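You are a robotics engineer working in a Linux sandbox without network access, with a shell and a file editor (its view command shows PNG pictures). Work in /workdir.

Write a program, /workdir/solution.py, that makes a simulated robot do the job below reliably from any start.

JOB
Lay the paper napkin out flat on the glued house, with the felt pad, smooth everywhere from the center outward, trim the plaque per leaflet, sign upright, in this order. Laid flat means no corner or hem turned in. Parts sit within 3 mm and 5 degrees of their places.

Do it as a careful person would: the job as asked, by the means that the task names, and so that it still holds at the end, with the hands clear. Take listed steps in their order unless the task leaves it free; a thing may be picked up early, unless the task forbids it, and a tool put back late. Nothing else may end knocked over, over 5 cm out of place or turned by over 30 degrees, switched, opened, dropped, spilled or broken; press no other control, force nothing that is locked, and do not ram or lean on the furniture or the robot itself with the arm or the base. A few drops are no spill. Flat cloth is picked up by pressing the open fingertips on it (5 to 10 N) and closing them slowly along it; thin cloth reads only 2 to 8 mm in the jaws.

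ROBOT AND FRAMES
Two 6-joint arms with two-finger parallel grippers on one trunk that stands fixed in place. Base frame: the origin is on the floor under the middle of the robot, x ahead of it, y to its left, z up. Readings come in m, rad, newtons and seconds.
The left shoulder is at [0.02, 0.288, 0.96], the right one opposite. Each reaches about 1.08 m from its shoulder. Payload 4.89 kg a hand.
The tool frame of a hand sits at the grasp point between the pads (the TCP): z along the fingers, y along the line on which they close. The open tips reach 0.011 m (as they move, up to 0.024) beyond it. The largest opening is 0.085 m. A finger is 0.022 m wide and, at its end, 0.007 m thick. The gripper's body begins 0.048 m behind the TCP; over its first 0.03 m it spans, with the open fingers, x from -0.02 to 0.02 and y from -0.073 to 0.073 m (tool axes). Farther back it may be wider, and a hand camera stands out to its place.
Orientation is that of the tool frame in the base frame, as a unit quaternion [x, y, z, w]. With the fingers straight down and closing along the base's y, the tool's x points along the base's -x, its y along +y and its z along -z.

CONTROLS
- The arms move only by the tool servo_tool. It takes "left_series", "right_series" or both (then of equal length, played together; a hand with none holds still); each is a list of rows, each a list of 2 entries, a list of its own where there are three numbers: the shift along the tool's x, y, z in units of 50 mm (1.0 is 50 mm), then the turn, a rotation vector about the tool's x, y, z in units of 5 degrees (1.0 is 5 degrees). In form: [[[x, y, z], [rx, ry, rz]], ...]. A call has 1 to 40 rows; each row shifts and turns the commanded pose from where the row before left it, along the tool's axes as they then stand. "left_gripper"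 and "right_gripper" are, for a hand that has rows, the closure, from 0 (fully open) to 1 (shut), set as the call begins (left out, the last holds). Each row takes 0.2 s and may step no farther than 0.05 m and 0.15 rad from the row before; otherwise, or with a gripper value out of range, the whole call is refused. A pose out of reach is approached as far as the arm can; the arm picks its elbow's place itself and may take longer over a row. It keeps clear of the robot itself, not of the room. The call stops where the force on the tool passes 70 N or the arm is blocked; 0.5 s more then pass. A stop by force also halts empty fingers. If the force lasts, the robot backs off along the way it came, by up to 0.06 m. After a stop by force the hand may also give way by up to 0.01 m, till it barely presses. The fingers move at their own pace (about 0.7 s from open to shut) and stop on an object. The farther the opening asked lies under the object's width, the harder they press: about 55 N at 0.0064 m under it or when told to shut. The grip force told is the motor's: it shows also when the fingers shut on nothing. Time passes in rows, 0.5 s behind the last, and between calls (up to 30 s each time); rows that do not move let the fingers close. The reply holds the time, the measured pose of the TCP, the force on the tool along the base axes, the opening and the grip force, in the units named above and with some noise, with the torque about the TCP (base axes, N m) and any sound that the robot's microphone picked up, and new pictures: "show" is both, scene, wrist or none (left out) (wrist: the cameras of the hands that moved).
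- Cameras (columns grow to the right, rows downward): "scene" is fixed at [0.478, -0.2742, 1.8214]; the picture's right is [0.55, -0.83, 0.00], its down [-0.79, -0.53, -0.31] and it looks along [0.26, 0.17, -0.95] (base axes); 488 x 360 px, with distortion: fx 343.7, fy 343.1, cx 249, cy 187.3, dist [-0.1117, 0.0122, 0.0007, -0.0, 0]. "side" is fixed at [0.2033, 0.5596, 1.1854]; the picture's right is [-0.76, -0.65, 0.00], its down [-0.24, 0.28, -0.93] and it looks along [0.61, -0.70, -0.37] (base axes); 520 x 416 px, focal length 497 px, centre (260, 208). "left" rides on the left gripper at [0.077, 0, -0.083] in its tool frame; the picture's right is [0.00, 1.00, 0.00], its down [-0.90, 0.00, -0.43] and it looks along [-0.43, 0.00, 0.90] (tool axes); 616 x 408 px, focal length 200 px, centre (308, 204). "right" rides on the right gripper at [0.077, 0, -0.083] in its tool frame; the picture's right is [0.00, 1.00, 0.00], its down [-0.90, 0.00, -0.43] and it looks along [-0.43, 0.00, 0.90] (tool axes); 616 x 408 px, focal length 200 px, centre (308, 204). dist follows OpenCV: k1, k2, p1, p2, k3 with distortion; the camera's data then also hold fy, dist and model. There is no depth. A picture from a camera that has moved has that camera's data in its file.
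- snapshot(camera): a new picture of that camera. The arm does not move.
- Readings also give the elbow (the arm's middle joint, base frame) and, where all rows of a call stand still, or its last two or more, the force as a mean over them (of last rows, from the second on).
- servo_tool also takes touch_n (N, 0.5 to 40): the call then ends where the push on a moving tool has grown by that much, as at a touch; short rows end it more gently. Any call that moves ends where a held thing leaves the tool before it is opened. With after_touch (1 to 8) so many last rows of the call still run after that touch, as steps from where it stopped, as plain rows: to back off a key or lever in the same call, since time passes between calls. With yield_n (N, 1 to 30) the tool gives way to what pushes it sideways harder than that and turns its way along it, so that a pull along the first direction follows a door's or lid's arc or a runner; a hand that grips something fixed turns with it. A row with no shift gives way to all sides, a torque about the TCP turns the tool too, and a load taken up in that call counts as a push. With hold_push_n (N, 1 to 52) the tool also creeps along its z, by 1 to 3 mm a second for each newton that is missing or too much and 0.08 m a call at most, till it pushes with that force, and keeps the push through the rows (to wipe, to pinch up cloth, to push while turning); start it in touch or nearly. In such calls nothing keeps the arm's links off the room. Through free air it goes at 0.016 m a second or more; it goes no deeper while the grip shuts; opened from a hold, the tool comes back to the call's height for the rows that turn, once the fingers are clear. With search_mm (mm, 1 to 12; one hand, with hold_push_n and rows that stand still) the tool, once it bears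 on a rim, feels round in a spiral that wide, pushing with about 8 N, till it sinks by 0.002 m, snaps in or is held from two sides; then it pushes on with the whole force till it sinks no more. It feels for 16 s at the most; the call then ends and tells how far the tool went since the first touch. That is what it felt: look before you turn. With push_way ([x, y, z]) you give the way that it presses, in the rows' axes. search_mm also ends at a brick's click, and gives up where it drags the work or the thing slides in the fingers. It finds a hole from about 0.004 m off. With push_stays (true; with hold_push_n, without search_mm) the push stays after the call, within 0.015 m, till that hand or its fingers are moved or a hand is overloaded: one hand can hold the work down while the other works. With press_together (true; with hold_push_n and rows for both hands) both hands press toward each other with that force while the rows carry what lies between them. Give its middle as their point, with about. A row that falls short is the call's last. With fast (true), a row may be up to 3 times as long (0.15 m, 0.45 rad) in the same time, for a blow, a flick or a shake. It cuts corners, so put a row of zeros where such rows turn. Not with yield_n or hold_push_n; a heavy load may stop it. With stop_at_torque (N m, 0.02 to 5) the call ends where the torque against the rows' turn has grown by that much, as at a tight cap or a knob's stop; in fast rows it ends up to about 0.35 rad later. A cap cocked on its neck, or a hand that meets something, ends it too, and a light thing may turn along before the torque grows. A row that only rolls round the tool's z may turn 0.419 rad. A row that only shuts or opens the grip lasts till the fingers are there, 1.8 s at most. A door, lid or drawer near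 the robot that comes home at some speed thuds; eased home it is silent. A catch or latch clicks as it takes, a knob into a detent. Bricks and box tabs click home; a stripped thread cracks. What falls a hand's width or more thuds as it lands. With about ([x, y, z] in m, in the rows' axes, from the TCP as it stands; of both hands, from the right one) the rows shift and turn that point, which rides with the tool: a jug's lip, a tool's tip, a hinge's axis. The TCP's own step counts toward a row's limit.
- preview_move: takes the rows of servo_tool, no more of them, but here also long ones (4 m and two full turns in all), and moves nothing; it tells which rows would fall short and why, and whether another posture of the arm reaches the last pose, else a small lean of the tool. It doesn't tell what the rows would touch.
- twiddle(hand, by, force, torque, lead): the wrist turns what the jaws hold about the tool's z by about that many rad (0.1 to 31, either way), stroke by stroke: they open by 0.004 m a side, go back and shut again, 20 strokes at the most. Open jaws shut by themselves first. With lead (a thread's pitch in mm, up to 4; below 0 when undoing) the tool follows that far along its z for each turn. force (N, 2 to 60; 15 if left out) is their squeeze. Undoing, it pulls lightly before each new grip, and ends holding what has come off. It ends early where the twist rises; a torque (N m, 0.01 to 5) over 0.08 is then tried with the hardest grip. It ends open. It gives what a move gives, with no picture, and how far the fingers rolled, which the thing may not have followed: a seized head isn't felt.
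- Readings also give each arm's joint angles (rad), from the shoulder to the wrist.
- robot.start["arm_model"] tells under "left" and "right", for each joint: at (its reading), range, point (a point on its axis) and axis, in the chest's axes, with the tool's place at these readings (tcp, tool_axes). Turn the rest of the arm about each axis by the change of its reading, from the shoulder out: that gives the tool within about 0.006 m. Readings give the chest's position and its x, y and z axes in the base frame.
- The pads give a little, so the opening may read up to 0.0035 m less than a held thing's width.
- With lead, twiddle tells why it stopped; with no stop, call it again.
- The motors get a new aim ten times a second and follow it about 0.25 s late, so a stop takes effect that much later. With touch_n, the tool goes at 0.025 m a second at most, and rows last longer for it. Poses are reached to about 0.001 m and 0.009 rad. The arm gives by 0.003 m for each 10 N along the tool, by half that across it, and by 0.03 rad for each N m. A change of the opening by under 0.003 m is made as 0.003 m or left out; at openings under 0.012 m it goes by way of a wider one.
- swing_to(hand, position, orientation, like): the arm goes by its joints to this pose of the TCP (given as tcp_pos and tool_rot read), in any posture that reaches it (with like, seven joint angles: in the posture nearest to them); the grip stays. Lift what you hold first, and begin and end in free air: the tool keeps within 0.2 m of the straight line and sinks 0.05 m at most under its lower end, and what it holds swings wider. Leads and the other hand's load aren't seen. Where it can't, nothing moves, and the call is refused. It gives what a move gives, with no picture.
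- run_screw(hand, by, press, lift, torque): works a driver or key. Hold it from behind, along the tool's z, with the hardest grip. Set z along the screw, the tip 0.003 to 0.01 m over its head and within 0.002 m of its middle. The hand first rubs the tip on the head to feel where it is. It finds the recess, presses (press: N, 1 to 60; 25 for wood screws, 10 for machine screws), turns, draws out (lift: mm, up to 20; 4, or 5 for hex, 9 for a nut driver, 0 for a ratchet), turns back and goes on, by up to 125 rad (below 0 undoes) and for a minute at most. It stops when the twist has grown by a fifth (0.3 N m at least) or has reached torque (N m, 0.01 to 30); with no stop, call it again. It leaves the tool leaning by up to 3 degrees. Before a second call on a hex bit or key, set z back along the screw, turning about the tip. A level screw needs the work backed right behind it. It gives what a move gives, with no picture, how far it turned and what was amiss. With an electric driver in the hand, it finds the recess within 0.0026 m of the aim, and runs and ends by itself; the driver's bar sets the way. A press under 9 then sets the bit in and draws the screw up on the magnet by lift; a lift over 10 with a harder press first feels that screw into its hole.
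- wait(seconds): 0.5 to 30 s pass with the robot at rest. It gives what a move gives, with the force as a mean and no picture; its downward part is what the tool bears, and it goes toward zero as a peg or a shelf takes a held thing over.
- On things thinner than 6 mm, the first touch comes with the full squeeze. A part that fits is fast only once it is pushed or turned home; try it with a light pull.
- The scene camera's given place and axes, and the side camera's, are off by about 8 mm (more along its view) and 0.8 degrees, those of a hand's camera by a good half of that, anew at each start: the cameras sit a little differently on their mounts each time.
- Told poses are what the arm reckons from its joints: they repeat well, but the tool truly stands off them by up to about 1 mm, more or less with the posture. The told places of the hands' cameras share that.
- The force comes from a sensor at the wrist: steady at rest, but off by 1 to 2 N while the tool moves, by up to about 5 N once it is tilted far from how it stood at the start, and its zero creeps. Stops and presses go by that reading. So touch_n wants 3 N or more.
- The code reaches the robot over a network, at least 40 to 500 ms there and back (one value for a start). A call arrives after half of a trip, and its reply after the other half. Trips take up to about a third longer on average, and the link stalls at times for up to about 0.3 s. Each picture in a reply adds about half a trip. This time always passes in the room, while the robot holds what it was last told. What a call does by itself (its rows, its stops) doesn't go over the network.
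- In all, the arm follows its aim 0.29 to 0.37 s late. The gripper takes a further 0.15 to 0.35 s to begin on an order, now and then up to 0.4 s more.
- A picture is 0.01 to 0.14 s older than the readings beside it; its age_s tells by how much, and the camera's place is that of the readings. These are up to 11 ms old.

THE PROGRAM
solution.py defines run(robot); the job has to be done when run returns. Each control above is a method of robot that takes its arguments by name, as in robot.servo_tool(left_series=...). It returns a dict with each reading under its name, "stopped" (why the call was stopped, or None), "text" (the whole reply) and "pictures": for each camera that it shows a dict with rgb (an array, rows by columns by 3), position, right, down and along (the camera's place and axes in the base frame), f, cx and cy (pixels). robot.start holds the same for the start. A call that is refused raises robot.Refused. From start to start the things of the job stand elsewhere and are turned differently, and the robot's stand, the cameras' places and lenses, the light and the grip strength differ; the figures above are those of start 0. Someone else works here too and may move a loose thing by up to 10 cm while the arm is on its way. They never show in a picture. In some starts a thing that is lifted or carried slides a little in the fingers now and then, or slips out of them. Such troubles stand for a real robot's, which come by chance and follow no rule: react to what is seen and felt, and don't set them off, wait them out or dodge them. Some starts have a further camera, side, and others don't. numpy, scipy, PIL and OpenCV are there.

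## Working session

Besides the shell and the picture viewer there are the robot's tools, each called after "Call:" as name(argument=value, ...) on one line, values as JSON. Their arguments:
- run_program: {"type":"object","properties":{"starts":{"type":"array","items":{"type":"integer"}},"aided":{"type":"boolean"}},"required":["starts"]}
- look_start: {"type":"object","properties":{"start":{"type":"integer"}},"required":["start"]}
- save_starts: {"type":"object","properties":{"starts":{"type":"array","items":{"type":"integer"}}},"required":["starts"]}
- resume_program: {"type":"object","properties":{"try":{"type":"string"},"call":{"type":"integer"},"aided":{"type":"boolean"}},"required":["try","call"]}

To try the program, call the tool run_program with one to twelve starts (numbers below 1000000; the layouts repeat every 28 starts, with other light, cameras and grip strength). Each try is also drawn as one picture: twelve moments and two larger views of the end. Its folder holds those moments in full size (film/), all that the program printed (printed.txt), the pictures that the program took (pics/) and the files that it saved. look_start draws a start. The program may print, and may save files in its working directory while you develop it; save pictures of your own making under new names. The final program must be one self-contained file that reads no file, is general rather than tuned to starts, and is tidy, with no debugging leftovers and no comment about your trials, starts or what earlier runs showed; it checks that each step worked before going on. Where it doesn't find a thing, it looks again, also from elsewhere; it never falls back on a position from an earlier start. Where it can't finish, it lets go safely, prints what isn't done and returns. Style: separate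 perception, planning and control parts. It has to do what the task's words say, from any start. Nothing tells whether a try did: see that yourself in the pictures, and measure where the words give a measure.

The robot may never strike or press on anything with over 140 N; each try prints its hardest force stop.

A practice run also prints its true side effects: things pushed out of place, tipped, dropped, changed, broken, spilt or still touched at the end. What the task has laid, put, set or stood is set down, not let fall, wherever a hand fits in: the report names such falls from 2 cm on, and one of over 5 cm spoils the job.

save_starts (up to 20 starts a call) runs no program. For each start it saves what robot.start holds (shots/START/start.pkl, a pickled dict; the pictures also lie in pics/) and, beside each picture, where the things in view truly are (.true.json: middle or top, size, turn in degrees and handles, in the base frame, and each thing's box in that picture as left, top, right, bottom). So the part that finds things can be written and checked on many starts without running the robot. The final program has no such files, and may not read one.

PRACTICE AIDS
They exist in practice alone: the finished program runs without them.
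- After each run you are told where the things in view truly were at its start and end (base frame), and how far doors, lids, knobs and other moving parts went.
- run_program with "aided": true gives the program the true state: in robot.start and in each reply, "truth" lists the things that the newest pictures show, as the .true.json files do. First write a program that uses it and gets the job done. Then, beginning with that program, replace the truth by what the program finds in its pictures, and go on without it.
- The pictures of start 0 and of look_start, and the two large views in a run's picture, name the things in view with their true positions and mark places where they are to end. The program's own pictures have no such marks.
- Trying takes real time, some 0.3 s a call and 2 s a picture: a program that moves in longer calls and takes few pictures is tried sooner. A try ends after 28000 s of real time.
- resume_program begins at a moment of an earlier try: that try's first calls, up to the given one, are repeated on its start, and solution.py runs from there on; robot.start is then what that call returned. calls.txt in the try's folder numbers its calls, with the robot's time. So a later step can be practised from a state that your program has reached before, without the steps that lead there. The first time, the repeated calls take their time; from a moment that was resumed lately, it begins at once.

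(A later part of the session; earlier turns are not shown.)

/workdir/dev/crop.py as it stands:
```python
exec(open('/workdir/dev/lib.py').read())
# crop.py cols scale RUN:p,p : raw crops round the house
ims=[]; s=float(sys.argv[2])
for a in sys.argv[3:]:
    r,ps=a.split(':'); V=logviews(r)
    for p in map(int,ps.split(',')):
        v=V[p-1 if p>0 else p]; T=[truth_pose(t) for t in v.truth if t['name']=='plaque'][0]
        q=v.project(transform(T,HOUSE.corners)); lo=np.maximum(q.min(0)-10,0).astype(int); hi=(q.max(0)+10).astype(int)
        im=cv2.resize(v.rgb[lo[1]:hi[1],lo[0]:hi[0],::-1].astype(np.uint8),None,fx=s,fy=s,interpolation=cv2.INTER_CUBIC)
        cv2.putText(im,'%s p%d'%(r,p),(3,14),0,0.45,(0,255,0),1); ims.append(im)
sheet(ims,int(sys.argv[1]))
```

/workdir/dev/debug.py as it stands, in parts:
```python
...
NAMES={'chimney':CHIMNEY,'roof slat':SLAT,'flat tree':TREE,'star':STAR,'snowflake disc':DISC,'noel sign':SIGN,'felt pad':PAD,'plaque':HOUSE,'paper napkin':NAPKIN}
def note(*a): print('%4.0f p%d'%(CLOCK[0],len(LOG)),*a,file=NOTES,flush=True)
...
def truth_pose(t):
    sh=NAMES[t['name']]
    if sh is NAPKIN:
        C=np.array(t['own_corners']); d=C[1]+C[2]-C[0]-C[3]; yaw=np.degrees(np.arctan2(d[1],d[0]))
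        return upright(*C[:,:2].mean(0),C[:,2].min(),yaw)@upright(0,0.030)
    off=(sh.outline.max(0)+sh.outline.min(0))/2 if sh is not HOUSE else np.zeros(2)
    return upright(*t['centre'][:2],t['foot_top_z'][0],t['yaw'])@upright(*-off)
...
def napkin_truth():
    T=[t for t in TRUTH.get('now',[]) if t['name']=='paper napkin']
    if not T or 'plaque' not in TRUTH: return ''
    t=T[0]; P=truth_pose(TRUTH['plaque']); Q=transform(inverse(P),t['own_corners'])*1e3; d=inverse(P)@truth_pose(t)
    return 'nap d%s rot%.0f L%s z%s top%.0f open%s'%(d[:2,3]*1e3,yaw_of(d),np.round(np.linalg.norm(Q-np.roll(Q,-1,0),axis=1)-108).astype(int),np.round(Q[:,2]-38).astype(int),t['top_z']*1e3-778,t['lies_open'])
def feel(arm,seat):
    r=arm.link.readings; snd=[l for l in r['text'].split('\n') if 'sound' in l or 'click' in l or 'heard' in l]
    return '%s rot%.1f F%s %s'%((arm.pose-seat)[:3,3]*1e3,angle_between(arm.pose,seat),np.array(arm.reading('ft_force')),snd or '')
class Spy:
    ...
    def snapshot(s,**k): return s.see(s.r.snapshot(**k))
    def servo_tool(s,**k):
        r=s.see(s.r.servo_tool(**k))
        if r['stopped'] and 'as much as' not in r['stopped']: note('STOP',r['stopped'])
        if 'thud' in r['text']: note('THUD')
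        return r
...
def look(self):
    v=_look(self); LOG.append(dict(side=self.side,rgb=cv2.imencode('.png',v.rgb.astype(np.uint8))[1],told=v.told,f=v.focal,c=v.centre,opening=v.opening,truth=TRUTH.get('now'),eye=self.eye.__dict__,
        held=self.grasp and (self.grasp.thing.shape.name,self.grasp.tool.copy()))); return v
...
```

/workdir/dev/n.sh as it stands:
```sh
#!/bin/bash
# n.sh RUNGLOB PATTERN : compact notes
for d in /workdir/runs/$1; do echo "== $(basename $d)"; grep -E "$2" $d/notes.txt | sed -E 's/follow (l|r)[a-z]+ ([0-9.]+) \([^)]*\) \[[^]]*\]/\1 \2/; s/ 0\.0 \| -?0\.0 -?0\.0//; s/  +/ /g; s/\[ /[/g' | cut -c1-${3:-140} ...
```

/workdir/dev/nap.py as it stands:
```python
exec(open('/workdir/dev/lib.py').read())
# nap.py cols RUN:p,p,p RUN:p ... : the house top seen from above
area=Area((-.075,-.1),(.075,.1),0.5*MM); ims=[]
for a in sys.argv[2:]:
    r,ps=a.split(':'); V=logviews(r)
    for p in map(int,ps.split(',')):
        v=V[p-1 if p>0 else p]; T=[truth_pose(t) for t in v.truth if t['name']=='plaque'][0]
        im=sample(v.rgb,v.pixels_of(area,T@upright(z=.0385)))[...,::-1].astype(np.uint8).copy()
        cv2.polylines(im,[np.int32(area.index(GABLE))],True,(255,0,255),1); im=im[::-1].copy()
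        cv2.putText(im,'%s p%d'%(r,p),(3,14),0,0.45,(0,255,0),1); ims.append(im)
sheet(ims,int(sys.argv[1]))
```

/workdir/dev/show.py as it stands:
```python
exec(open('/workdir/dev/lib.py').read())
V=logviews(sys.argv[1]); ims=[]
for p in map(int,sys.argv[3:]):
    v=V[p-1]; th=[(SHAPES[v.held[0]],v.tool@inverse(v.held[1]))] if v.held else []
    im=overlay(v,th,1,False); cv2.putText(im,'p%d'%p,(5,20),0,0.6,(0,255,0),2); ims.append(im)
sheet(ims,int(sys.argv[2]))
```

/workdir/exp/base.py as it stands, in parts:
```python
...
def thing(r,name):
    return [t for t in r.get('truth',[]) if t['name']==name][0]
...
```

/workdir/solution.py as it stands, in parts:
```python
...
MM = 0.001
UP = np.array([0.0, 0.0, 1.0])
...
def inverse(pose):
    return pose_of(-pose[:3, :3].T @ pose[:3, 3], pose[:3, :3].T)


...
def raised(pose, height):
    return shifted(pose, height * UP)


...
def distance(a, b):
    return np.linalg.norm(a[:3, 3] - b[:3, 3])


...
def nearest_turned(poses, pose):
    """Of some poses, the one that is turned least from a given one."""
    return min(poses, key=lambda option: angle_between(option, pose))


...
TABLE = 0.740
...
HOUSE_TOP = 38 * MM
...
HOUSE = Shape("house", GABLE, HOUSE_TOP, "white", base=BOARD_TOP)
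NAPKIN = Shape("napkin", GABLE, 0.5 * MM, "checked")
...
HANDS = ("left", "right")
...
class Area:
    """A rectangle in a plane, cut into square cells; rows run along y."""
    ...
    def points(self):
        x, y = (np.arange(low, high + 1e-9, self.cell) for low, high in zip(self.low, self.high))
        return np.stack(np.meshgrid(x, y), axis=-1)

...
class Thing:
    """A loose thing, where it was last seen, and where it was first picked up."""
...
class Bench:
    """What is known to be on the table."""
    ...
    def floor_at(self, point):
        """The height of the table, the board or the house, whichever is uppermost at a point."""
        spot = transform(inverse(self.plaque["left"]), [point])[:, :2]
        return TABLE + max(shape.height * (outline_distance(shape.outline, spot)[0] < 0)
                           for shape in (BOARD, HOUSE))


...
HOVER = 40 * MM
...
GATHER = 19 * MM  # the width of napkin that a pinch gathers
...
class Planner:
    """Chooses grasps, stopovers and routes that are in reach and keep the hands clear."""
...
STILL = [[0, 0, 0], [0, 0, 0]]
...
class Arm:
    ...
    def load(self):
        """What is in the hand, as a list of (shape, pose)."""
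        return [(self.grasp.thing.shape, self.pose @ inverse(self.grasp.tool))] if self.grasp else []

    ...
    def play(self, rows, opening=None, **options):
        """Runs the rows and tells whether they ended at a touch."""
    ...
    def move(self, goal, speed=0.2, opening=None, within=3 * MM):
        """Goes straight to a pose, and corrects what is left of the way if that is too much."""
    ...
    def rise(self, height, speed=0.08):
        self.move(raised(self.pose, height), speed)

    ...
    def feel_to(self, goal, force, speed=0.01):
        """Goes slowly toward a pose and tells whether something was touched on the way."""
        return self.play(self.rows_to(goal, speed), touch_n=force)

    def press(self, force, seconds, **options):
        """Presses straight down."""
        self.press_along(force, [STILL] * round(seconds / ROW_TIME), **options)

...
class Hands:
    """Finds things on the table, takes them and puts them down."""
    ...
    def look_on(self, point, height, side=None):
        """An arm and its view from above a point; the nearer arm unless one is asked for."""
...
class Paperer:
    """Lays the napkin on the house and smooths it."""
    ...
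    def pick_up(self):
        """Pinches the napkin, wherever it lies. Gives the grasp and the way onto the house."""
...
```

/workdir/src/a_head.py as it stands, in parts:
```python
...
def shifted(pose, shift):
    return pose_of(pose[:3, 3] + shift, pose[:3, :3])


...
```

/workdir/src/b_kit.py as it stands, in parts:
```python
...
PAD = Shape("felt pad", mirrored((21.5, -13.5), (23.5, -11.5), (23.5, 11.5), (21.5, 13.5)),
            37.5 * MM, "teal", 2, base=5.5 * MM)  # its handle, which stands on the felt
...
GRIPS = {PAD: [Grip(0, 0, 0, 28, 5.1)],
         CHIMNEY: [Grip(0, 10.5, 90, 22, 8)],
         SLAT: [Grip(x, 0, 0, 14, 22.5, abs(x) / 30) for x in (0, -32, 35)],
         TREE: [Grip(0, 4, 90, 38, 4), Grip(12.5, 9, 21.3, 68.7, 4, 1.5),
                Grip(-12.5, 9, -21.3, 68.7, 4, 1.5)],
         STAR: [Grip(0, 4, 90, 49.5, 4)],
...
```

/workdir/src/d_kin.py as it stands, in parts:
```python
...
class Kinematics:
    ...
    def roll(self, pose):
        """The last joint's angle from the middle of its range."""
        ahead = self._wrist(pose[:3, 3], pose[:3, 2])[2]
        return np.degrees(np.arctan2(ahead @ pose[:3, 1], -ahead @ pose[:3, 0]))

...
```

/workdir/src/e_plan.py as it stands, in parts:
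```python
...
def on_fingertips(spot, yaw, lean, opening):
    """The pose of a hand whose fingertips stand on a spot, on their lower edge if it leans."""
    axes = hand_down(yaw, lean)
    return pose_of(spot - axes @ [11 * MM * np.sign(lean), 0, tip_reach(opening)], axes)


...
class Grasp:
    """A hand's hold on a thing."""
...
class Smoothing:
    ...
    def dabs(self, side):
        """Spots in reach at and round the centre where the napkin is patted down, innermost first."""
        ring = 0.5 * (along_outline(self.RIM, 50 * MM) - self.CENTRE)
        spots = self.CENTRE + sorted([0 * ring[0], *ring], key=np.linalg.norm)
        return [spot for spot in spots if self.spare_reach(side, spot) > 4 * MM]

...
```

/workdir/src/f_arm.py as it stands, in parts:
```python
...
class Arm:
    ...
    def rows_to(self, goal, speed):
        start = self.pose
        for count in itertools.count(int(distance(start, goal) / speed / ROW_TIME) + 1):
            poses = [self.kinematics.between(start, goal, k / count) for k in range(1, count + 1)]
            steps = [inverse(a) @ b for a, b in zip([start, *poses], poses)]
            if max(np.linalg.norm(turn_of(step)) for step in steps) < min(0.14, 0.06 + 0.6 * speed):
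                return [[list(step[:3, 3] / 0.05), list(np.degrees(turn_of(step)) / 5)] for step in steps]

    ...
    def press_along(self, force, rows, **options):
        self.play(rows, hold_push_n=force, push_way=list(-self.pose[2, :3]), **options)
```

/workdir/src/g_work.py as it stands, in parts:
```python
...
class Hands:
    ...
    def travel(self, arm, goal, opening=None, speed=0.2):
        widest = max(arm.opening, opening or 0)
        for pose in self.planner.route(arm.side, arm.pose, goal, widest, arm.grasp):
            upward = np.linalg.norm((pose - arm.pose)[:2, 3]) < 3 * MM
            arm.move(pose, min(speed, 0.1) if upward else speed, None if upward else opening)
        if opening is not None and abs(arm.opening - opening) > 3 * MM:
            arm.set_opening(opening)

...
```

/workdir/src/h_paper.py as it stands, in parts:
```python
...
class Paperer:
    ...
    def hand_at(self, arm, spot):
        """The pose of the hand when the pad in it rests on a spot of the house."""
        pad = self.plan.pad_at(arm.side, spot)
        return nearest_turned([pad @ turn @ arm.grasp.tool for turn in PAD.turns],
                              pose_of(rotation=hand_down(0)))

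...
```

```bash
cd /workdir; python3 - <<'E'
import pickle,numpy as np
s=pickle.load(open('shots/0/start.pkl','rb'))
m={h:{k:np.array(v).tolist() for k,v in s['arm_model'][h].items()} for h in('left','right')}
open('dev/model.py','w').write('MODEL=%r\nCHEST=%r\n'%(m,list(map(float,s['chest position']))))
print(list(s['pictures']))
E
cat > dev/x_true.py <<'E'
# truth-driven stand-ins for the perception, for experiments that may be resumed
def true_all(robot):
    seen={}
    for cam in('scene',):
        for k,t in enumerate(robot.snapshot(camera=cam).get('truth',[])):
            if t['name'] in NAMES: seen.setdefault(t['name'],[]).append(t)
    return seen
def nap(hands=None):
    ROBOT.snapshot(camera='scene'); s=napkin_truth()[4:]
    if not s: ROBOT.snapshot(camera='left'); s=napkin_truth()[4:]
    if not s: ROBOT.snapshot(camera='right'); s=napkin_truth()[4:]
    return s
def true_now(shape,near):
    for cam in('scene','left','right'):
        T=[truth_pose(t) for t in ROBOT.snapshot(camera=cam).get('truth',[]) if NAMES.get(t['name']) is shape]
        if T: return min(T,key=lambda p:distance(p,near))
    return near
class TrueHands(Hands):
    def __init__(s,robot):
        global ROBOT; ROBOT=robot
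        st=dict(robot.start); st.update(robot.servo_tool(left_series=[STILL]) if 'left_tcp_pos' not in st else {})
        st.setdefault('arm_model',MODEL); st.setdefault('chest position',CHEST)
        st['pictures']={h:robot.snapshot(camera=h)['pictures'][h] for h in HANDS}; robot.start=st
        Hands.__init__(s,robot)
        for a in s.arms.values(): a.eye.wood=np.array([0.28,0.45])
        seen=true_all(robot); P=truth_pose(seen['plaque'][0])
        loose=[Thing(NAMES[n],truth_pose(t)) for n in seen if n!='plaque' for t in seen[n]]
        inland=Area((0.62,-0.4),(0.9,0.4),0.005).points.reshape(-1,2)
        s.bench=Bench({h:P for h in HANDS},loose,np.array([[2.,2.,0.8]]),inland)
        s.planner=Planner(s.bench,{h:a.kinematics for h,a in s.arms.items()})
    def locate(s,thing,side=None):
        p=true_now(thing.shape,thing.pose); thing.pose=nearest_turned([p@t for t in thing.shape.turns],thing.pose)
        if thing.shape is NAPKIN: thing.pose[2,3]=s.bench.floor_at(p[:3,3])
    def still_there(s,arm,thing): s.locate(thing); return True
    def check_hold(s,arm): pass
    def follow_plaque(s,side=None,height=.21):
        P=true_now(HOUSE,s.bench.plaque['left']); s.bench.plaque={h:P for h in HANDS}; return P,None
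class TruePaperer(Paperer):
    def __init__(s,hands):
        Paperer.__init__(s,hands); s.print=True
        if s.napkin.pose[2,3]>TABLE+.02: s.bench.loose.remove(s.napkin)
    def inspect(s,side=None):
        P=s.hands.follow_plaque()[0]; s.hands.locate(s.napkin); s.lies=inverse(raised(P,HOUSE_TOP))@s.napkin.pose; s.flat=True
        note('inspect',nap()); return True
    def photo(s,side='left'):
        s.hands.look_on(s.bench.plaque['left'][:3,3]+HOUSE_TOP*UP,0.16,side); note('photo',nap())
E
cat > dev/mkt.sh <<'E'
#!/bin/bash
cd /workdir && cat src/[a-i]_*.py dev/model.py dev/x_true.py "$@" dev/debug.py > solution.py && python3 -c "import solution" && echo built; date
E
chmod +x dev/mkt.sh
cat > dev/x_relay.py <<'E'
def run(robot):
    H=TrueHands(robot); p=TruePaperer(H); p.inspect(); p.photo()
    for k in range(2):
        grasp,(lifted,*way)=p.pick_up(); arm=H.arms[grasp.side]
        arm.move(raised(lifted,.04),.1); arm.play([STILL]*10); note('hang',nap()); arm.look()
        for pose,speed in zip(way[:-1],(0.1,0.05,0.05)): arm.move(pose,speed)
        arm.move(way[-1],0.05,within=0.7*MM); arm.feel_to(raised(way[-1],-18*MM),3); arm.press(4,0.6); arm.grasp=None
        for o in(GATHER/2,GATHER): arm.press(4,0.6,opening=o)
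        arm.rise(HOVER,0.05); H.bench.loose.remove(p.napkin); p.inspect(); p.photo()
E
dev/mkt.sh dev/x_relay.py
```

```text
['scene', 'right', 'left', 'side']
built
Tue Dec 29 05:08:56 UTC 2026
```

Call:
resume_program(try="065_start7", call=298, aided=true)

```text
start 7: the program crashed; ended at 610 s after 68 calls; force stops 0; side effects: ply is still touched; picture: runs/066_start7/film.png
truly, at the start (base frame, m): paper napkin middle [0.782, 0.122, 0.741], its own corners [[0.714, 0.176, 0.74], [0.714, 0.068, 0.74], [0.822, 0.068, 0.74], [0.822, 0.176, 0.741]], 100% lying open; glued house top [0.832, -0.12, 0.778], turned 2.0 degrees; felt pad middle [0.816, 0.245, 0.759], turned -115.0 degrees; plaque middle [0.832, -0.108, 0.759], turned 2.0 degrees; roof slat middle [0.691, -0.447, 0.756], turned 78.0 degrees; roof slat middle [0.766, -0.588, 0.756], turned -19.0 degrees; chimney middle [0.768, -0.504, 0.755], turned -123.0 degrees; flat tree middle [0.924, -0.349, 0.753], turned -61.0 degrees; flat tree middle [0.796, -0.422, 0.753], turned 94.0 degrees; star middle [0.829, -0.33, 0.75], turned -174.0 degrees; snowflake disc middle [0.723, 0.224, 0.75], turned 92.0 degrees; noel sign middle [0.74, -0.327, 0.75], turned -93.0 degrees; gold tree middle [0.727, 0.307, 0.772], turned -180.0 degrees; tiny house middle [0.727, 0.375, 0.773], turned -84.0 degrees
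truly, at the end (base frame, m): paper napkin middle [0.785, -0.186, 0.848], its own corners [[0.735, -0.186, 0.795], [0.826, -0.207, 0.793], [0.814, -0.183, 0.878], [0.774, -0.185, 0.883]], 22% lying open; glued house top [0.794, -0.101, 0.778], turned 0.0 degrees; felt pad middle [0.814, 0.245, 0.759], turned -114.0 degrees; plaque middle [0.794, -0.089, 0.759], turned 0.0 degrees; roof slat middle [0.691, -0.447, 0.756], turned 78.0 degrees; roof slat middle [0.766, -0.588, 0.756], turned -19.0 degrees; chimney middle [0.768, -0.504, 0.755], turned -123.0 degrees; flat tree middle [0.924, -0.349, 0.753], turned -61.0 degrees; flat tree middle [0.796, -0.422, 0.753], turned 94.0 degrees; star middle [0.829, -0.33, 0.75], turned -174.0 degrees; snowflake disc middle [0.723, 0.224, 0.75], turned 92.0 degrees; noel sign middle [0.74, -0.327, 0.75], turned -93.0 degrees; leaflet middle [1.15, -0.134, 0.873], turned -79.0 degrees
Traceback (most recent call last):
  File "solution.py", line 2017, in run
    try: _run(Spy(robot))
         ~~~~^^^^^^^^^^^^
  File "solution.py", line 1964, in run
    for pose,speed in zip(way[:-1],(0.1,0.05,0.05)): arm.move(pose,speed)
                                                     ~~~~~~~~^^^^^^^^^^^^
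  File "solution.py", line 1311, in move
    self.play(self.rows_to(goal, speed) + [STILL], opening)
    ~~~~~~~~~^^^^^^^^^^^^^^^^^^^^^^^^^^^^^^^^^^^^^^^^^^^^^^
  File "solution.py", line 1296, in play
    raise Slipped(f"the {self.grasp.thing.shape.name} slipped from the {self.side} hand")
<run_path>.Slipped: the napkin slipped from the left hand
```

```bash
cd /workdir; dev/n.sh '066*' '.' 150; python3 dev/crop.py 3 1.6 '066*:1,3,5'
```

```text
== 066_start7
 516 p0 inspect d[3.9 -0. ] rot3 L[-8 -8 -29 -10] z[7 4 4 1] top7 open0.82
 518 p1 photo d[3.9 -0. ] rot3 L[-8 -8 -29 -10] z[7 4 4 1] top7 open0.82
 537 p1 pinch left 0.0016 [-0.4 -0.8 0.9] rot0.4 F[-2.3 -0.2 5.6] 
 542 p1 hang d[-12.2 30.7] rot36 L[-14 -21 -66 -12] z[60 42 129 138] top164 open0.23
 559 p2 inspect d[2.6 -5.8] rot8 L[-14 -29 -65 -10] z[8 6 8 6] top15 open0.57
 562 p3 photo d[2.6 -5.8] rot8 L[-14 -29 -65 -10] z[8 6 8 6] top15 open0.57
 581 p3 pinch left 0.0 [0.8 -0.1 1. ] rot0.5 F[1.5 0.5 4.5] 
 602 p3 pinch left 0.0012 [0.4 0.6 -0.1] rot0.2 F[-0.8 1.1 6.8] 
 607 p3 hang d[1.5 35.4] rot8 L[-14 -20 -67 -11] z[50 61 143 143] top161 open0.21Traceback (most recent call last):
  File "/workdir/dev/crop.py", line 7, in <module>
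    v=V[p-1 if p>0 else p]; T=[truth_pose(t) for t in v.truth if t['name']=='plaque'][0]
      ~^^^^^^^^^^^^^^^^^^^
IndexError: list index out of range
```

```bash
cd /workdir; ls runs | tail -3; python3 dev/show.py '066*' 3 1 2 3 4
```

```text
065_start13
065_start7
066_start7
```

View /workdir/v/a.png

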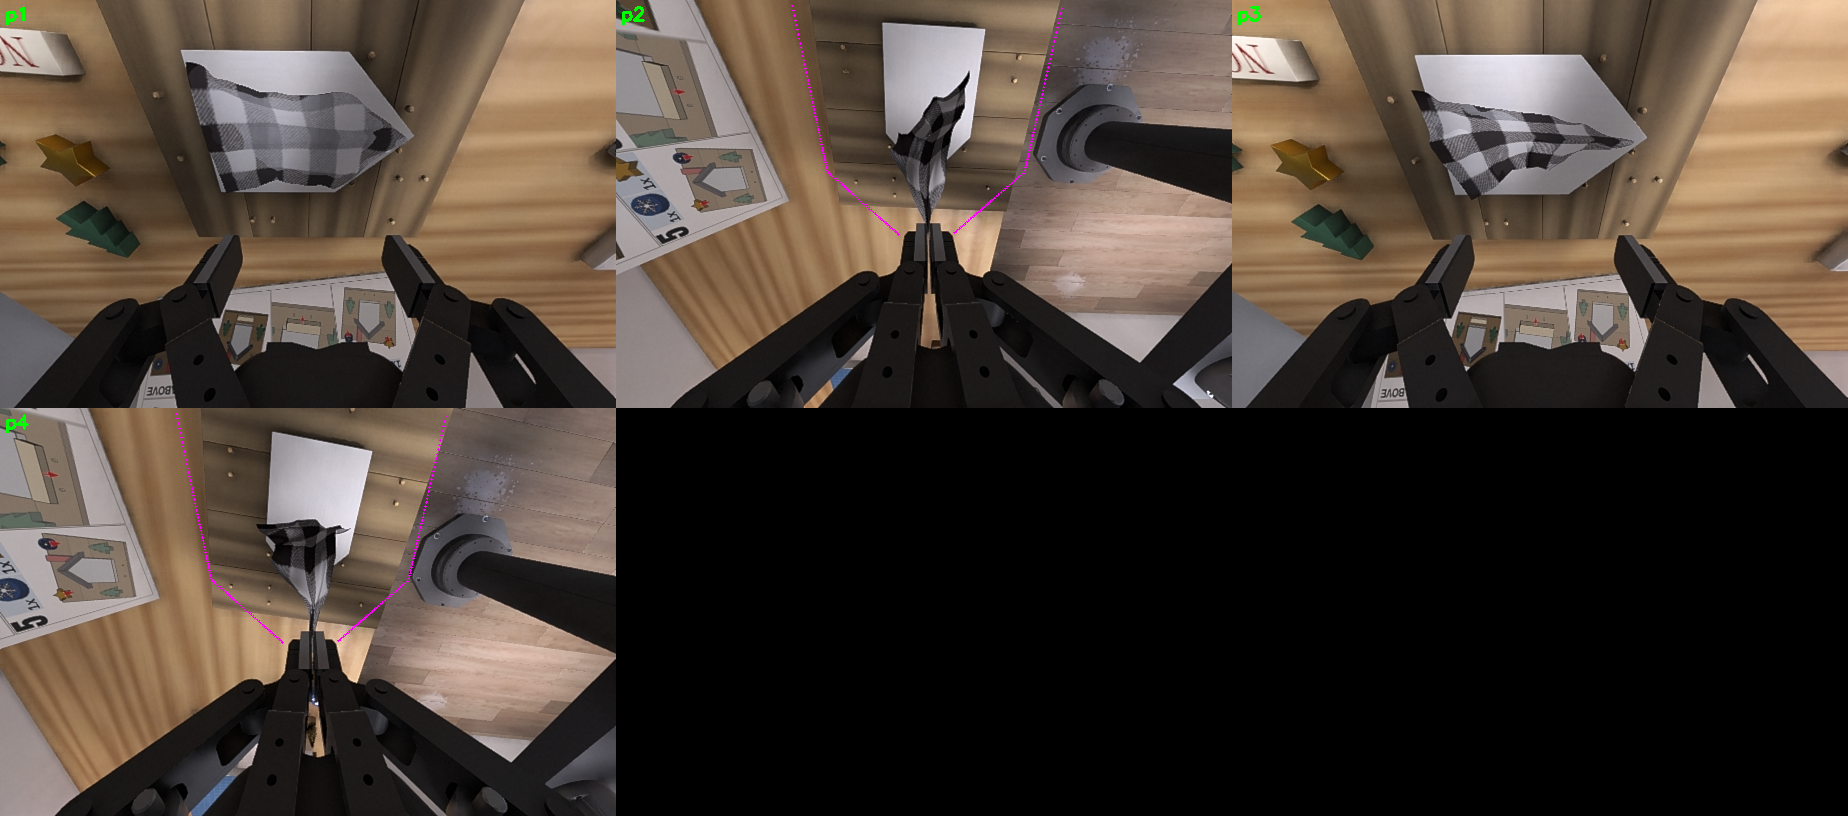

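```bash
cd /workdir; cat > dev/x_spread.py <<'E'
def spread(H,arm,x,y,yaw,a,b,N=4,to=None):
    P=H.bench.plaque['left']
    pose=min((P@on_fingertips(np.array([x*MM,y*MM,HOUSE_TOP]),yaw+k,0,a*MM) for k in(0,180)),key=lambda q:abs(arm.kinematics.roll(q)))
    H.travel(arm,raised(pose,HOVER),a*MM,.15); arm.move(raised(pose,7*MM),.05,within=1*MM); arm.feel_to(raised(pose,-.01),3); arm.press(N,.6)
    note('  down',nap())
    for o in np.linspace(a,b,int((b-a)/4.5)+1)[1:]: arm.press(N,.8,opening=o*MM)
    if to is not None: arm.press_along(N,arm.rows_to(shifted(arm.pose,P[:3,:3]@np.array([*to,0])*MM),.006))
    note('  open',arm.opening,nap()); arm.rise(.004,.004); arm.rise(HOVER,.05); note('spread',x,y,a,b,nap())
def run(robot):
    H=TrueHands(robot); p=TruePaperer(H); p.inspect(); L=H.arms['left']
    spread(H,L,10,5,90,48,78,to=(-8,0)); p.photo()
    spread(H,L,3,-35,90,60,84); p.photo()
    spread(H,L,0,12,90,62,84); p.photo()
    spread(H,L,0,-68,90,66,84); p.photo()
E
dev/mkt.sh dev/x_spread.py
```

```text
built
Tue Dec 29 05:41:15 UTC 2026
```

Call:
resume_program(try="065_start7", call=298, aided=true)

```text
start 7: the program crashed; ended at 599 s after 61 calls; force stops 0; side effects: none; picture: runs/067_start7/film.png
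truly, at the start (base frame, m): paper napkin middle [0.782, 0.122, 0.741], its own corners [[0.714, 0.176, 0.74], [0.714, 0.068, 0.74], [0.822, 0.068, 0.74], [0.822, 0.176, 0.741]], 100% lying open; glued house top [0.832, -0.12, 0.778], turned 2.0 degrees; felt pad middle [0.816, 0.245, 0.759], turned -115.0 degrees; plaque middle [0.832, -0.108, 0.759], turned 2.0 degrees; roof slat middle [0.691, -0.447, 0.756], turned 78.0 degrees; roof slat middle [0.766, -0.588, 0.756], turned -19.0 degrees; chimney middle [0.768, -0.504, 0.755], turned -123.0 degrees; flat tree middle [0.924, -0.349, 0.753], turned -61.0 degrees; flat tree middle [0.796, -0.422, 0.753], turned 94.0 degrees; star middle [0.829, -0.33, 0.75], turned -174.0 degrees; snowflake disc middle [0.723, 0.224, 0.75], turned 92.0 degrees; noel sign middle [0.74, -0.327, 0.75], turned -93.0 degrees; gold tree middle [0.727, 0.307, 0.772], turned -180.0 degrees; tiny house middle [0.727, 0.375, 0.773], turned -84.0 degrees
truly, at the end (base frame, m): paper napkin middle [0.797, -0.107, 0.779], its own corners [[0.746, -0.17, 0.785], [0.847, -0.167, 0.783], [0.84, -0.069, 0.781], [0.762, -0.074, 0.779]], 81% lying open; glued house top [0.794, -0.102, 0.778], turned 0.0 degrees; felt pad middle [0.814, 0.245, 0.759], turned -114.0 degrees; plaque middle [0.794, -0.09, 0.759], turned 0.0 degrees; roof slat middle [0.691, -0.447, 0.756], turned 78.0 degrees; roof slat middle [0.766, -0.588, 0.756], turned -19.0 degrees; chimney middle [0.768, -0.504, 0.755], turned -123.0 degrees; flat tree middle [0.924, -0.349, 0.753], turned -61.0 degrees; flat tree middle [0.796, -0.422, 0.753], turned 94.0 degrees; star middle [0.829, -0.33, 0.75], turned -174.0 degrees; snowflake disc middle [0.723, 0.224, 0.75],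 turned 92.0 degrees; noel sign middle [0.74, -0.327, 0.75], turned -93.0 degrees; leaflet middle [1.15, -0.134, 0.873], turned -79.0 degrees
Traceback (most recent call last):
  File "solution.py", line 2022, in run
    try: _run(Spy(robot))
         ~~~~^^^^^^^^^^^^
  File "solution.py", line 1972, in run
    spread(H,L,0,-68,90,66,84); p.photo()
    ~~~~~~^^^^^^^^^^^^^^^^^^^^
  File "solution.py", line 1962, in spread
    H.travel(arm,raised(pose,HOVER),a*MM,.15); arm.move(raised(pose,7*MM),.05,within=1*MM); arm.feel_to(raised(pose,-.01),3); arm.press(N,.6)
    ~~~~~~~~^^^^^^^^^^^^^^^^^^^^^^^^^^^^^^^^^
  File "solution.py", line 1371, in travel
    arm.move(pose, min(speed, 0.1) if upward else speed, None if upward else opening)
    ~~~~~~~~^^^^^^^^^^^^^^^^^^^^^^^^^^^^^^^^^^^^^^^^^^^^^^^^^^^^^^^^^^^^^^^^^^^^^^^^^
  File "solution.py", line 1313, in move
    raise Trouble(f"the {self.side} arm doesn't get where it is sent")
<run_path>.Trouble: the left arm doesn't get where it is sent
```

```bash
cd /workdir; dev/n.sh '067*' '.' 150; python3 dev/crop.py 4 1.6 '067*:1,2,3,4'
```

```text
== 067_start7
 516 p0 inspect d[3.9 -0. ] rot3 L[-8 -8 -29 -10] z[7 4 4 1] top7 open0.82
 525 p0 down d[4.1 -0.3] rot2 L[-8 -9 -29 -10] z[7 4 4 1] top7 open0.82
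 538 p0 open 0.0788 d[2.5 -0.5] rot2 L[-8 -9 -34 -10] z[7 4 5 1] top7 open0.81
 542 p0 spread 10 5 48 78 d[2.7 -0.5] rot2 L[-8 -10 -33 -10] z[7 4 6 1] top7 open0.8
 546 p1 photo d[2.7 -0.5] rot2 L[-8 -10 -33 -10] z[7 4 6 1] top7 open0.8
 554 p1 down d[2.7 -0.5] rot2 L[-8 -10 -33 -11] z[6 6 6 1] top8 open0.8
 563 p1 open 0.0852 d[2.5 -0.3] rot3 L[-7 -11 -33 -10] z[7 5 6 1] top7 open0.8
 567 p1 spread 3 -35 60 84 d[2.8 -0.3] rot2 L[-7 -10 -33 -10] z[7 5 6 1] top7 open0.8
 571 p2 photo d[2.8 -0.3] rot2 L[-7 -10 -33 -10] z[7 5 6 1] top7 open0.8
 579 p2 down d[2.8 -0.3] rot2 L[-7 -10 -33 -10] z[7 5 5 0] top7 open0.81
 586 p2 open 0.0848 d[3.7 -0. ] rot3 L[-7 -10 -29 -10] z[7 5 0 1] top7 open0.81
 590 p2 spread 0 12 62 84 d[3.4 -0. ] rot3 L[-7 -10 -30 -10] z[7 5 3 1] top7 open0.81
 594 p3 photo d[3.4 -0. ] rot3 L[-7 -10 -30 -10] z[7 5 3 1] top7 open0.81Traceback (most recent call last):
  File "/workdir/dev/crop.py", line 7, in <module>
    v=V[p-1 if p>0 else p]; T=[truth_pose(t) for t in v.truth if t['name']=='plaque'][0]
      ~^^^^^^^^^^^^^^^^^^^
IndexError: list index out of range
```

View /workdir/v/a.png

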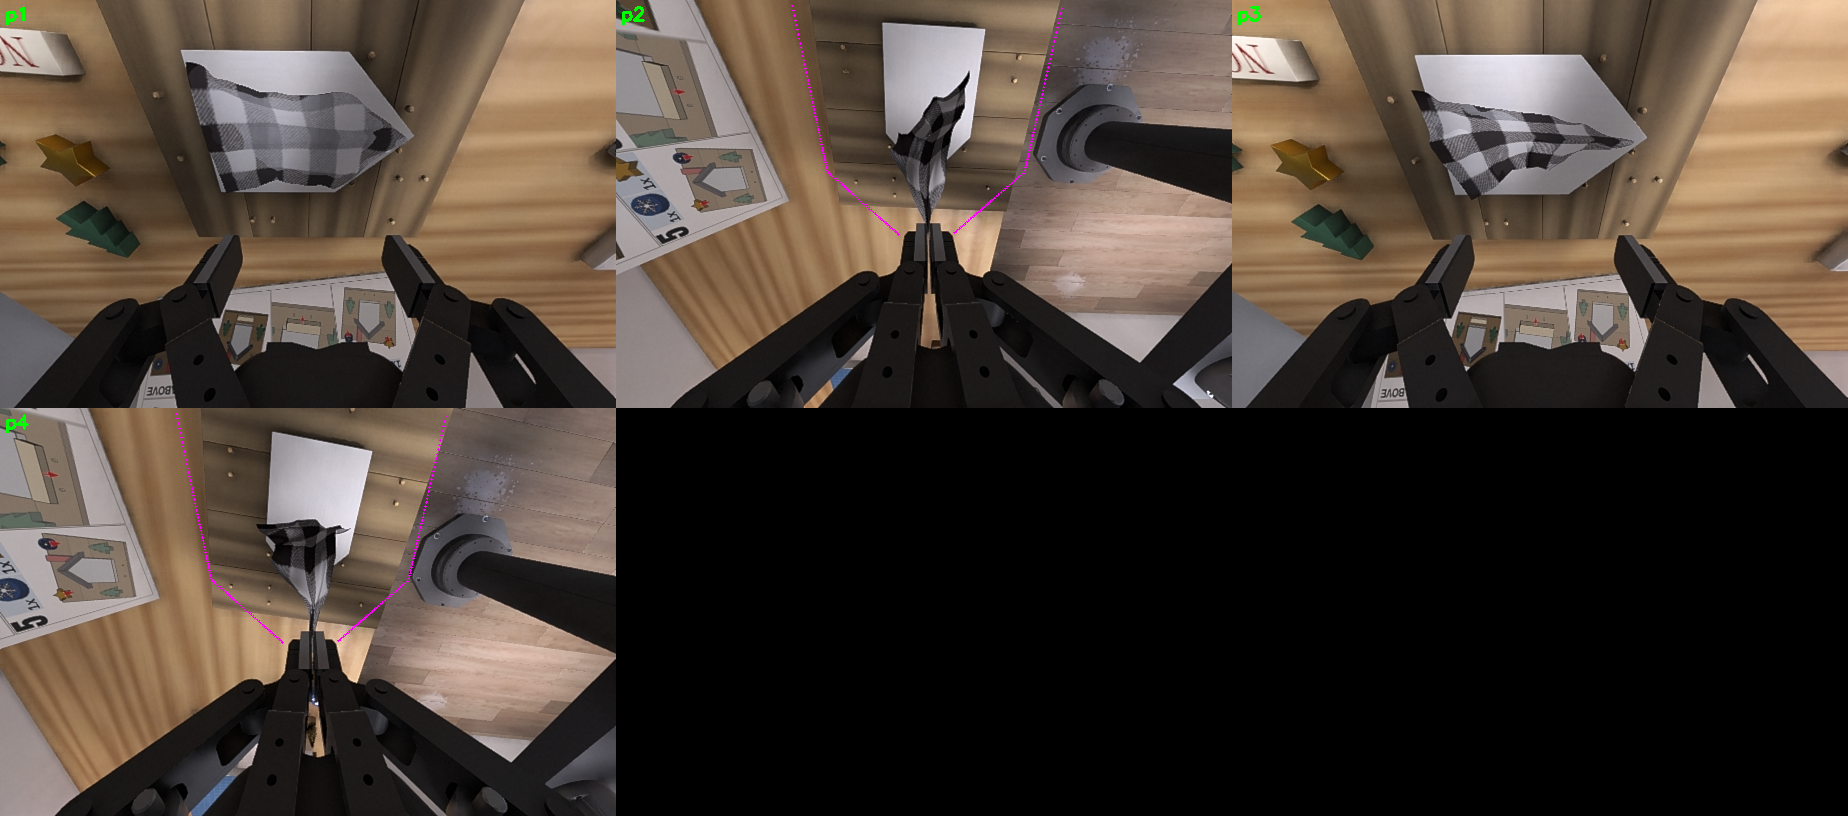

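```bash
cd /workdir; sed -i "s/T=\[truth_pose(t) for t in v.truth if t\['name'\]=='plaque'\]\[0\]/T=[truth_pose(t) for w in V[:V.index(v)+1][::-1]+V for t in (w.truth or []) if t['name']=='plaque'][0]/" dev/crop.py dev/nap.py
sed -i "s/truth=TRUTH.get('now'),/truth=(TRUTH.get('now') or [])+[TRUTH['plaque']]*('plaque' in TRUTH),/" dev/debug.py
cat > dev/x_drag.py <<'E'
def drag(H,arm,x,y,yaw,to,N=4,o=0,steps=4):
    P=H.bench.plaque['left']
    pose=min((P@on_fingertips(np.array([x*MM,y*MM,HOUSE_TOP]),yaw+k,0,o*MM) for k in(0,180)),key=lambda q:abs(arm.kinematics.roll(q)))
    H.travel(arm,raised(pose,HOVER),o*MM,.15); arm.move(raised(pose,7*MM),.05,within=1*MM); arm.feel_to(raised(pose,-.01),3); arm.press(N,.6)
    note('  down',x,y,nap())
    for k in range(steps):
        arm.press_along(N,arm.rows_to(shifted(arm.pose,P[:3,:3]@np.array([*to,0])*MM/steps),.008))
        note('   ',feel(arm,pose),nap())
    arm.rise(.004,.004); arm.rise(HOVER,.05); note('drag',to,nap())
def run(robot):
    H=TrueHands(robot); p=TruePaperer(H); p.inspect(); L=H.arms['left']
    drag(H,L,-10,0,90,(-28,0)); p.photo()
    drag(H,L,15,0,90,(28,0),N=8); p.photo()
E
dev/mkt.sh dev/x_drag.py
```

```text
built
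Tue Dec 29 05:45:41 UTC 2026
```

Call:
resume_program(try="065_start7", call=298, aided=true)

```text
start 7: the program ran to its end; ended at 567 s after 47 calls; force stops 0; side effects: none; picture: runs/068_start7/film.png
truly, at the start (base frame, m): paper napkin middle [0.782, 0.122, 0.741], its own corners [[0.714, 0.176, 0.74], [0.714, 0.068, 0.74], [0.822, 0.068, 0.74], [0.822, 0.176, 0.741]], 100% lying open; glued house top [0.832, -0.12, 0.778], turned 2.0 degrees; felt pad middle [0.816, 0.245, 0.759], turned -115.0 degrees; plaque middle [0.832, -0.108, 0.759], turned 2.0 degrees; roof slat middle [0.691, -0.447, 0.756], turned 78.0 degrees; roof slat middle [0.766, -0.588, 0.756], turned -19.0 degrees; chimney middle [0.768, -0.504, 0.755], turned -123.0 degrees; flat tree middle [0.924, -0.349, 0.753], turned -61.0 degrees; flat tree middle [0.796, -0.422, 0.753], turned 94.0 degrees; star middle [0.829, -0.33, 0.75], turned -174.0 degrees; snowflake disc middle [0.723, 0.224, 0.75], turned 92.0 degrees; noel sign middle [0.74, -0.327, 0.75], turned -93.0 degrees; gold tree middle [0.727, 0.307, 0.772], turned -180.0 degrees; tiny house middle [0.727, 0.375, 0.773], turned -84.0 degrees
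truly, at the end (base frame, m): paper napkin middle [0.8, -0.111, 0.783], its own corners [[0.747, -0.17, 0.788], [0.846, -0.166, 0.787], [0.838, -0.078, 0.802], [0.775, -0.079, 0.785]], 67% lying open; glued house top [0.794, -0.102, 0.778], turned 0.0 degrees; felt pad middle [0.814, 0.245, 0.759], turned -114.0 degrees; plaque middle [0.794, -0.09, 0.759], turned 0.0 degrees; roof slat middle [0.691, -0.447, 0.756], turned 78.0 degrees; roof slat middle [0.766, -0.588, 0.756], turned -19.0 degrees; chimney middle [0.768, -0.504, 0.755], turned -123.0 degrees; flat tree middle [0.924, -0.349, 0.753], turned -61.0 degrees; flat tree middle [0.796, -0.422, 0.753], turned 94.0 degrees; star middle [0.829, -0.33, 0.75], turned -174.0 degrees; snowflake disc middle [0.723, 0.224, 0.75], turned 92.0 degrees; noel sign middle [0.74, -0.327, 0.75], turned -93.0 degrees; leaflet middle [1.15, -0.134, 0.873], turned -79.0 degrees; gold tree middle [0.727, 0.307, 0.772], turned -180.0 degrees
```

```bash
cd /workdir; dev/n.sh '068*' '.' 150; python3 dev/crop.py 4 2.5 '068*:1,2'
```

```text
== 068_start7
 516 p0 inspect d[3.9 -0. ] rot3 L[-8 -8 -29 -10] z[7 4 4 1] top7 open0.82
 525 p0 down -10 0 d[3.9 -0. ] rot3 L[-8 -8 -29 -10] z[7 4 4 1] top7 open0.82
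 527 p0 [-5.7 0.4 1.2] rot0.5 F[2.4 -0.1 2.7] d[2.8 -0. ] rot3 L[-8 -11 -30 -10] z[7 4 5 1] top7 open0.79
 529 p0 [-13.4 0.2 1.2] rot0.6 F[1.9 -0.1 3. ] d[1.4 -0.5] rot2 L[-8 -16 -37 -10] z[8 16 4 0] top16 open0.72
 531 p0 [-19.3 -0.5 1.3] rot0.6 F[3.7 0.3 4.5] d[-0.8 0.2] rot2 L[-8 -17 -41 -10] z[8 19 6 1] top19 open0.72
 532 p0 [-27.7 -0.6 1.2] rot0.5 F[1.6 0.2 2.8] d[-4.5 0.7] rot4 L[-9 -13 -38 -11] z[7 21 6 0] top21 open0.73
 536 p0 drag (-28, 0) d[-1.5 -0.3] rot4 L[-8 -13 -39 -13] z[9 17 4 1] top17 open0.71
 540 p1 photo d[-1.5 -0.3] rot4 L[-8 -13 -39 -13] z[9 17 4 1] top17 open0.71
 548 p1 down 15 0 d[-2. -0.3] rot4 L[-8 -12 -39 -13] z[9 17 3 1] top17 open0.7
 550 p1 [6.5 -0.4 0.9] rot0.2 F[-2.8 -0.3 7.8] d[1.9 -1. ] rot2 L[-10 -18 -40 -11] z[10 15 8 1] top15 open0.7
 552 p1 [13.6 -0.7 1.1] rot0.2 F[-2.9 -0.3 8.9] d[6.3 -2. ] rot1 L[-9 -18 -41 -13] z[11 11 8 7] top13 open0.69
 554 p1 [20.1 -0.6 1.1] rot0.3 F[-3.4 -1.1 9.3] d[9.6 -2.5] rot1 L[-9 -20 -41 -15] z[13 11 10 10] top15 open0.68
 555 p1 [21.1 0.7 1.1] rot0.3 F[-3. -1.3 7.6] d[9.9 -2. ] rot2 L[-10 -19 -42 -15] z[13 12 9 13] top15 open0.66
 563 p1 drag (28, 0) d[6.6 -3.3] rot2 L[-9 -18 -43 -13] z[10 9 24 7] top24 open0.67
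 566 p2 photo d[6.6 -3.3] rot2 L[-9 -18 -43 -13] z[10 9 24 7] top24 open0.67
```

View /workdir/v/a.png

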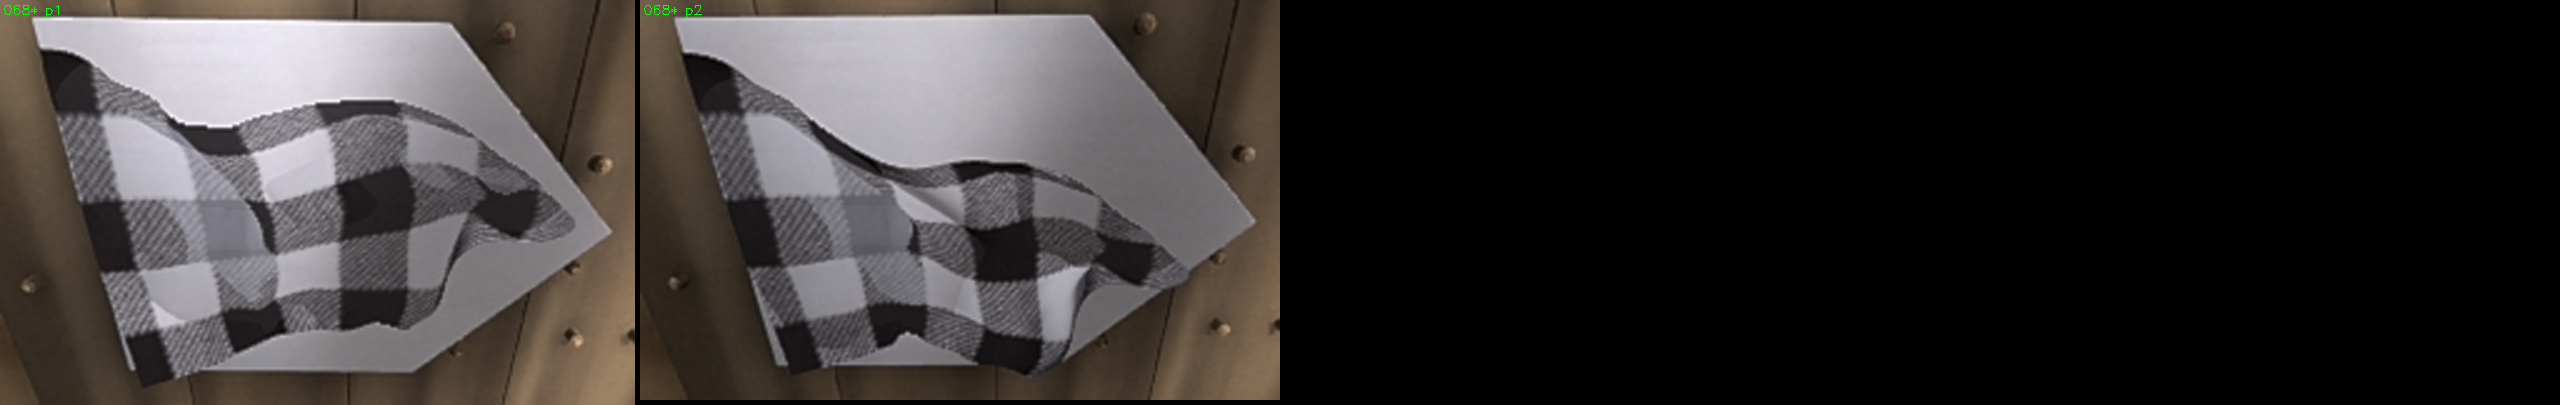

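```bash
cd /workdir; grep -E 'p2[3-7] ' runs/065_start13/notes.txt | head -12 | cut -c1-120; awk '$2>140 && $2<156' runs/065_start13/calls.txt | tr '\n' ';'; echo; awk '$2>184 && $2<196' runs/065_start7/calls.txt | tr '\n' ';';  echo; grep -E 'dab|grip' runs/065_start10/notes.txt | head -3 | cut -c1-100; awk '$2>190 && $2<208' runs/065_start10/calls.txt | tr '\n' ';'
cat >> dev/x_true.py <<'E'
def pad_in_hand(H,p,side='left'):
    arm=H.arms[side]; T=true_now(PAD,arm.pose); T=nearest_turned([T@t for t in PAD.turns],arm.pose@inverse(on_fingertips(5.1*MM*UP,0,0,28*MM)))
    tool=on_fingertips(5.1*MM*UP,0,0,28*MM); guess=arm.pose@inverse(tool); d=(T-guess)[:3,3]*(1-UP)
    tool=inverse(shifted(guess,d))@arm.pose; note('pad off',d/MM,arm.opening,arm.squeeze)
    arm.grasp=Grasp(side,p.pad,GRIPS[PAD][0],tool,0.028,0.048,light=True); return arm
E
cat > dev/x_dab2.py <<'E'
def run(robot):
    H=TrueHands(robot); p=TruePaperer(H); p.inspect(); arm=pad_in_hand(H,p)
    for spot in p.plan.dabs('left')[:6]:
        pose=p.hand_at(arm,spot); arm.move(raised(pose,.02),.1); arm.move(raised(pose,.003),.05); note(spot/MM,'near',nap())
        arm.press(4,1.4); note('   down',feel(arm,pose),nap()); arm.rise(.02); note('   up',nap())
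    p.photo()
E
dev/mkt.sh dev/x_dab2.py
```

```text
 131 p23 there felt pad 0.95 (0.3 -0.1 0.0 | 0.0 0.0 0.7) [-0.9 0.3 0.0 yaw0.4 tilt0]
 134 p24 there felt pad 0.90 (0.6 0.3 0.0 | 0.0 0.0 -0.4) [-1.2 0.9 0.0 yaw0.0 tilt0]
 137 p24 gentle 27.20 0.0281 2.0
 139 p24 grip 0.0281 2.6 [ 0.7 -0.8  0. ] rot0.5 F[-0.7  0.2  2.9] 
 140 p25 held felt pad 0.81 0.90 (1.2 0.3 -0.1 | -0.0 -0.0 -0.0) (0.7 0.0 -1.1 | 0.0 -2.8 0.5)
 140 p25   true [-0.7 0.3 0.3 yaw-1.0 tilt0]
 144 p26 held felt pad 0.65 0.74 (0.3 -0.5 -0.0 | 0.0 -0.0 1.9) (0.9 -0.2 0.1 | 0.2 -4.1 1.1)
 144 p26   true [-1.4 -0.5 0.6 yaw1.6 tilt0]
 149 p26 dab [  0. -12.] [ 0.3  0.1 -0.2] rot0.4 F[-1.   0.   3.8]  3.5
 155 p26 dab [ 21.5 -19.3] [ 0.1 -0.4 -0.1] rot0.4 F[-1.1  0.5  4.2]  2.5
 161 p26 dab [-21.5 -19.3] [ 0.1  0.  -0.1] rot0.5 F[-1.3  0.1  4. ]  3.0
 167 p26 dab [21.5  3. ] [-0.1 -0.4 -0.3] rot0.3 F[-1.3  0.2  3.7]  3.3
78 140.3 s servo_tool;79 140.3 s snapshot;80 144.4 s servo_tool;81 144.4 s snapshot;82 145.6 s servo_tool;83 146.8 s servo_tool;84 148.9 s servo_tool;85 150.2 s servo_tool;86 151.4 s servo_tool;87 152.7 s servo_tool;88 154.8 s servo_tool;
95 184.3 s servo_tool;96 185.6 s servo_tool;97 185.8 s snapshot;98 190.7 s servo_tool;99 190.8 s snapshot;100 192.1 s servo_tool;101 193.4 s servo_tool;102 195.5 s servo_tool;
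 190 p26 grip 0.0279 1.8 [ 0.3 -0.2 -1.4] rot0.8 F[-0.3  0.8  4.2] 
 200 p28 dab [  0. -12.] [ 0.5  0.  -0.2] rot0.3 F[0.2 1.1 3.4]  1.8
 207 p28 dab [ 21.5 -19.3] [0.7 0.2 0.1] rot0.3 F[-0.6  0.7  4.1]  2.0
96 190.3 s servo_tool;97 191.6 s servo_tool;98 191.8 s snapshot;99 195.2 s servo_tool;100 195.4 s snapshot;101 196.9 s servo_tool;102 198.3 s servo_tool;103 200.5 s servo_tool;104 201.8 s servo_tool;105 203.2 s servo_tool;106 204.6 s servo_tool;107 206.8 s servo_tool;built
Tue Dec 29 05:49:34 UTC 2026
```

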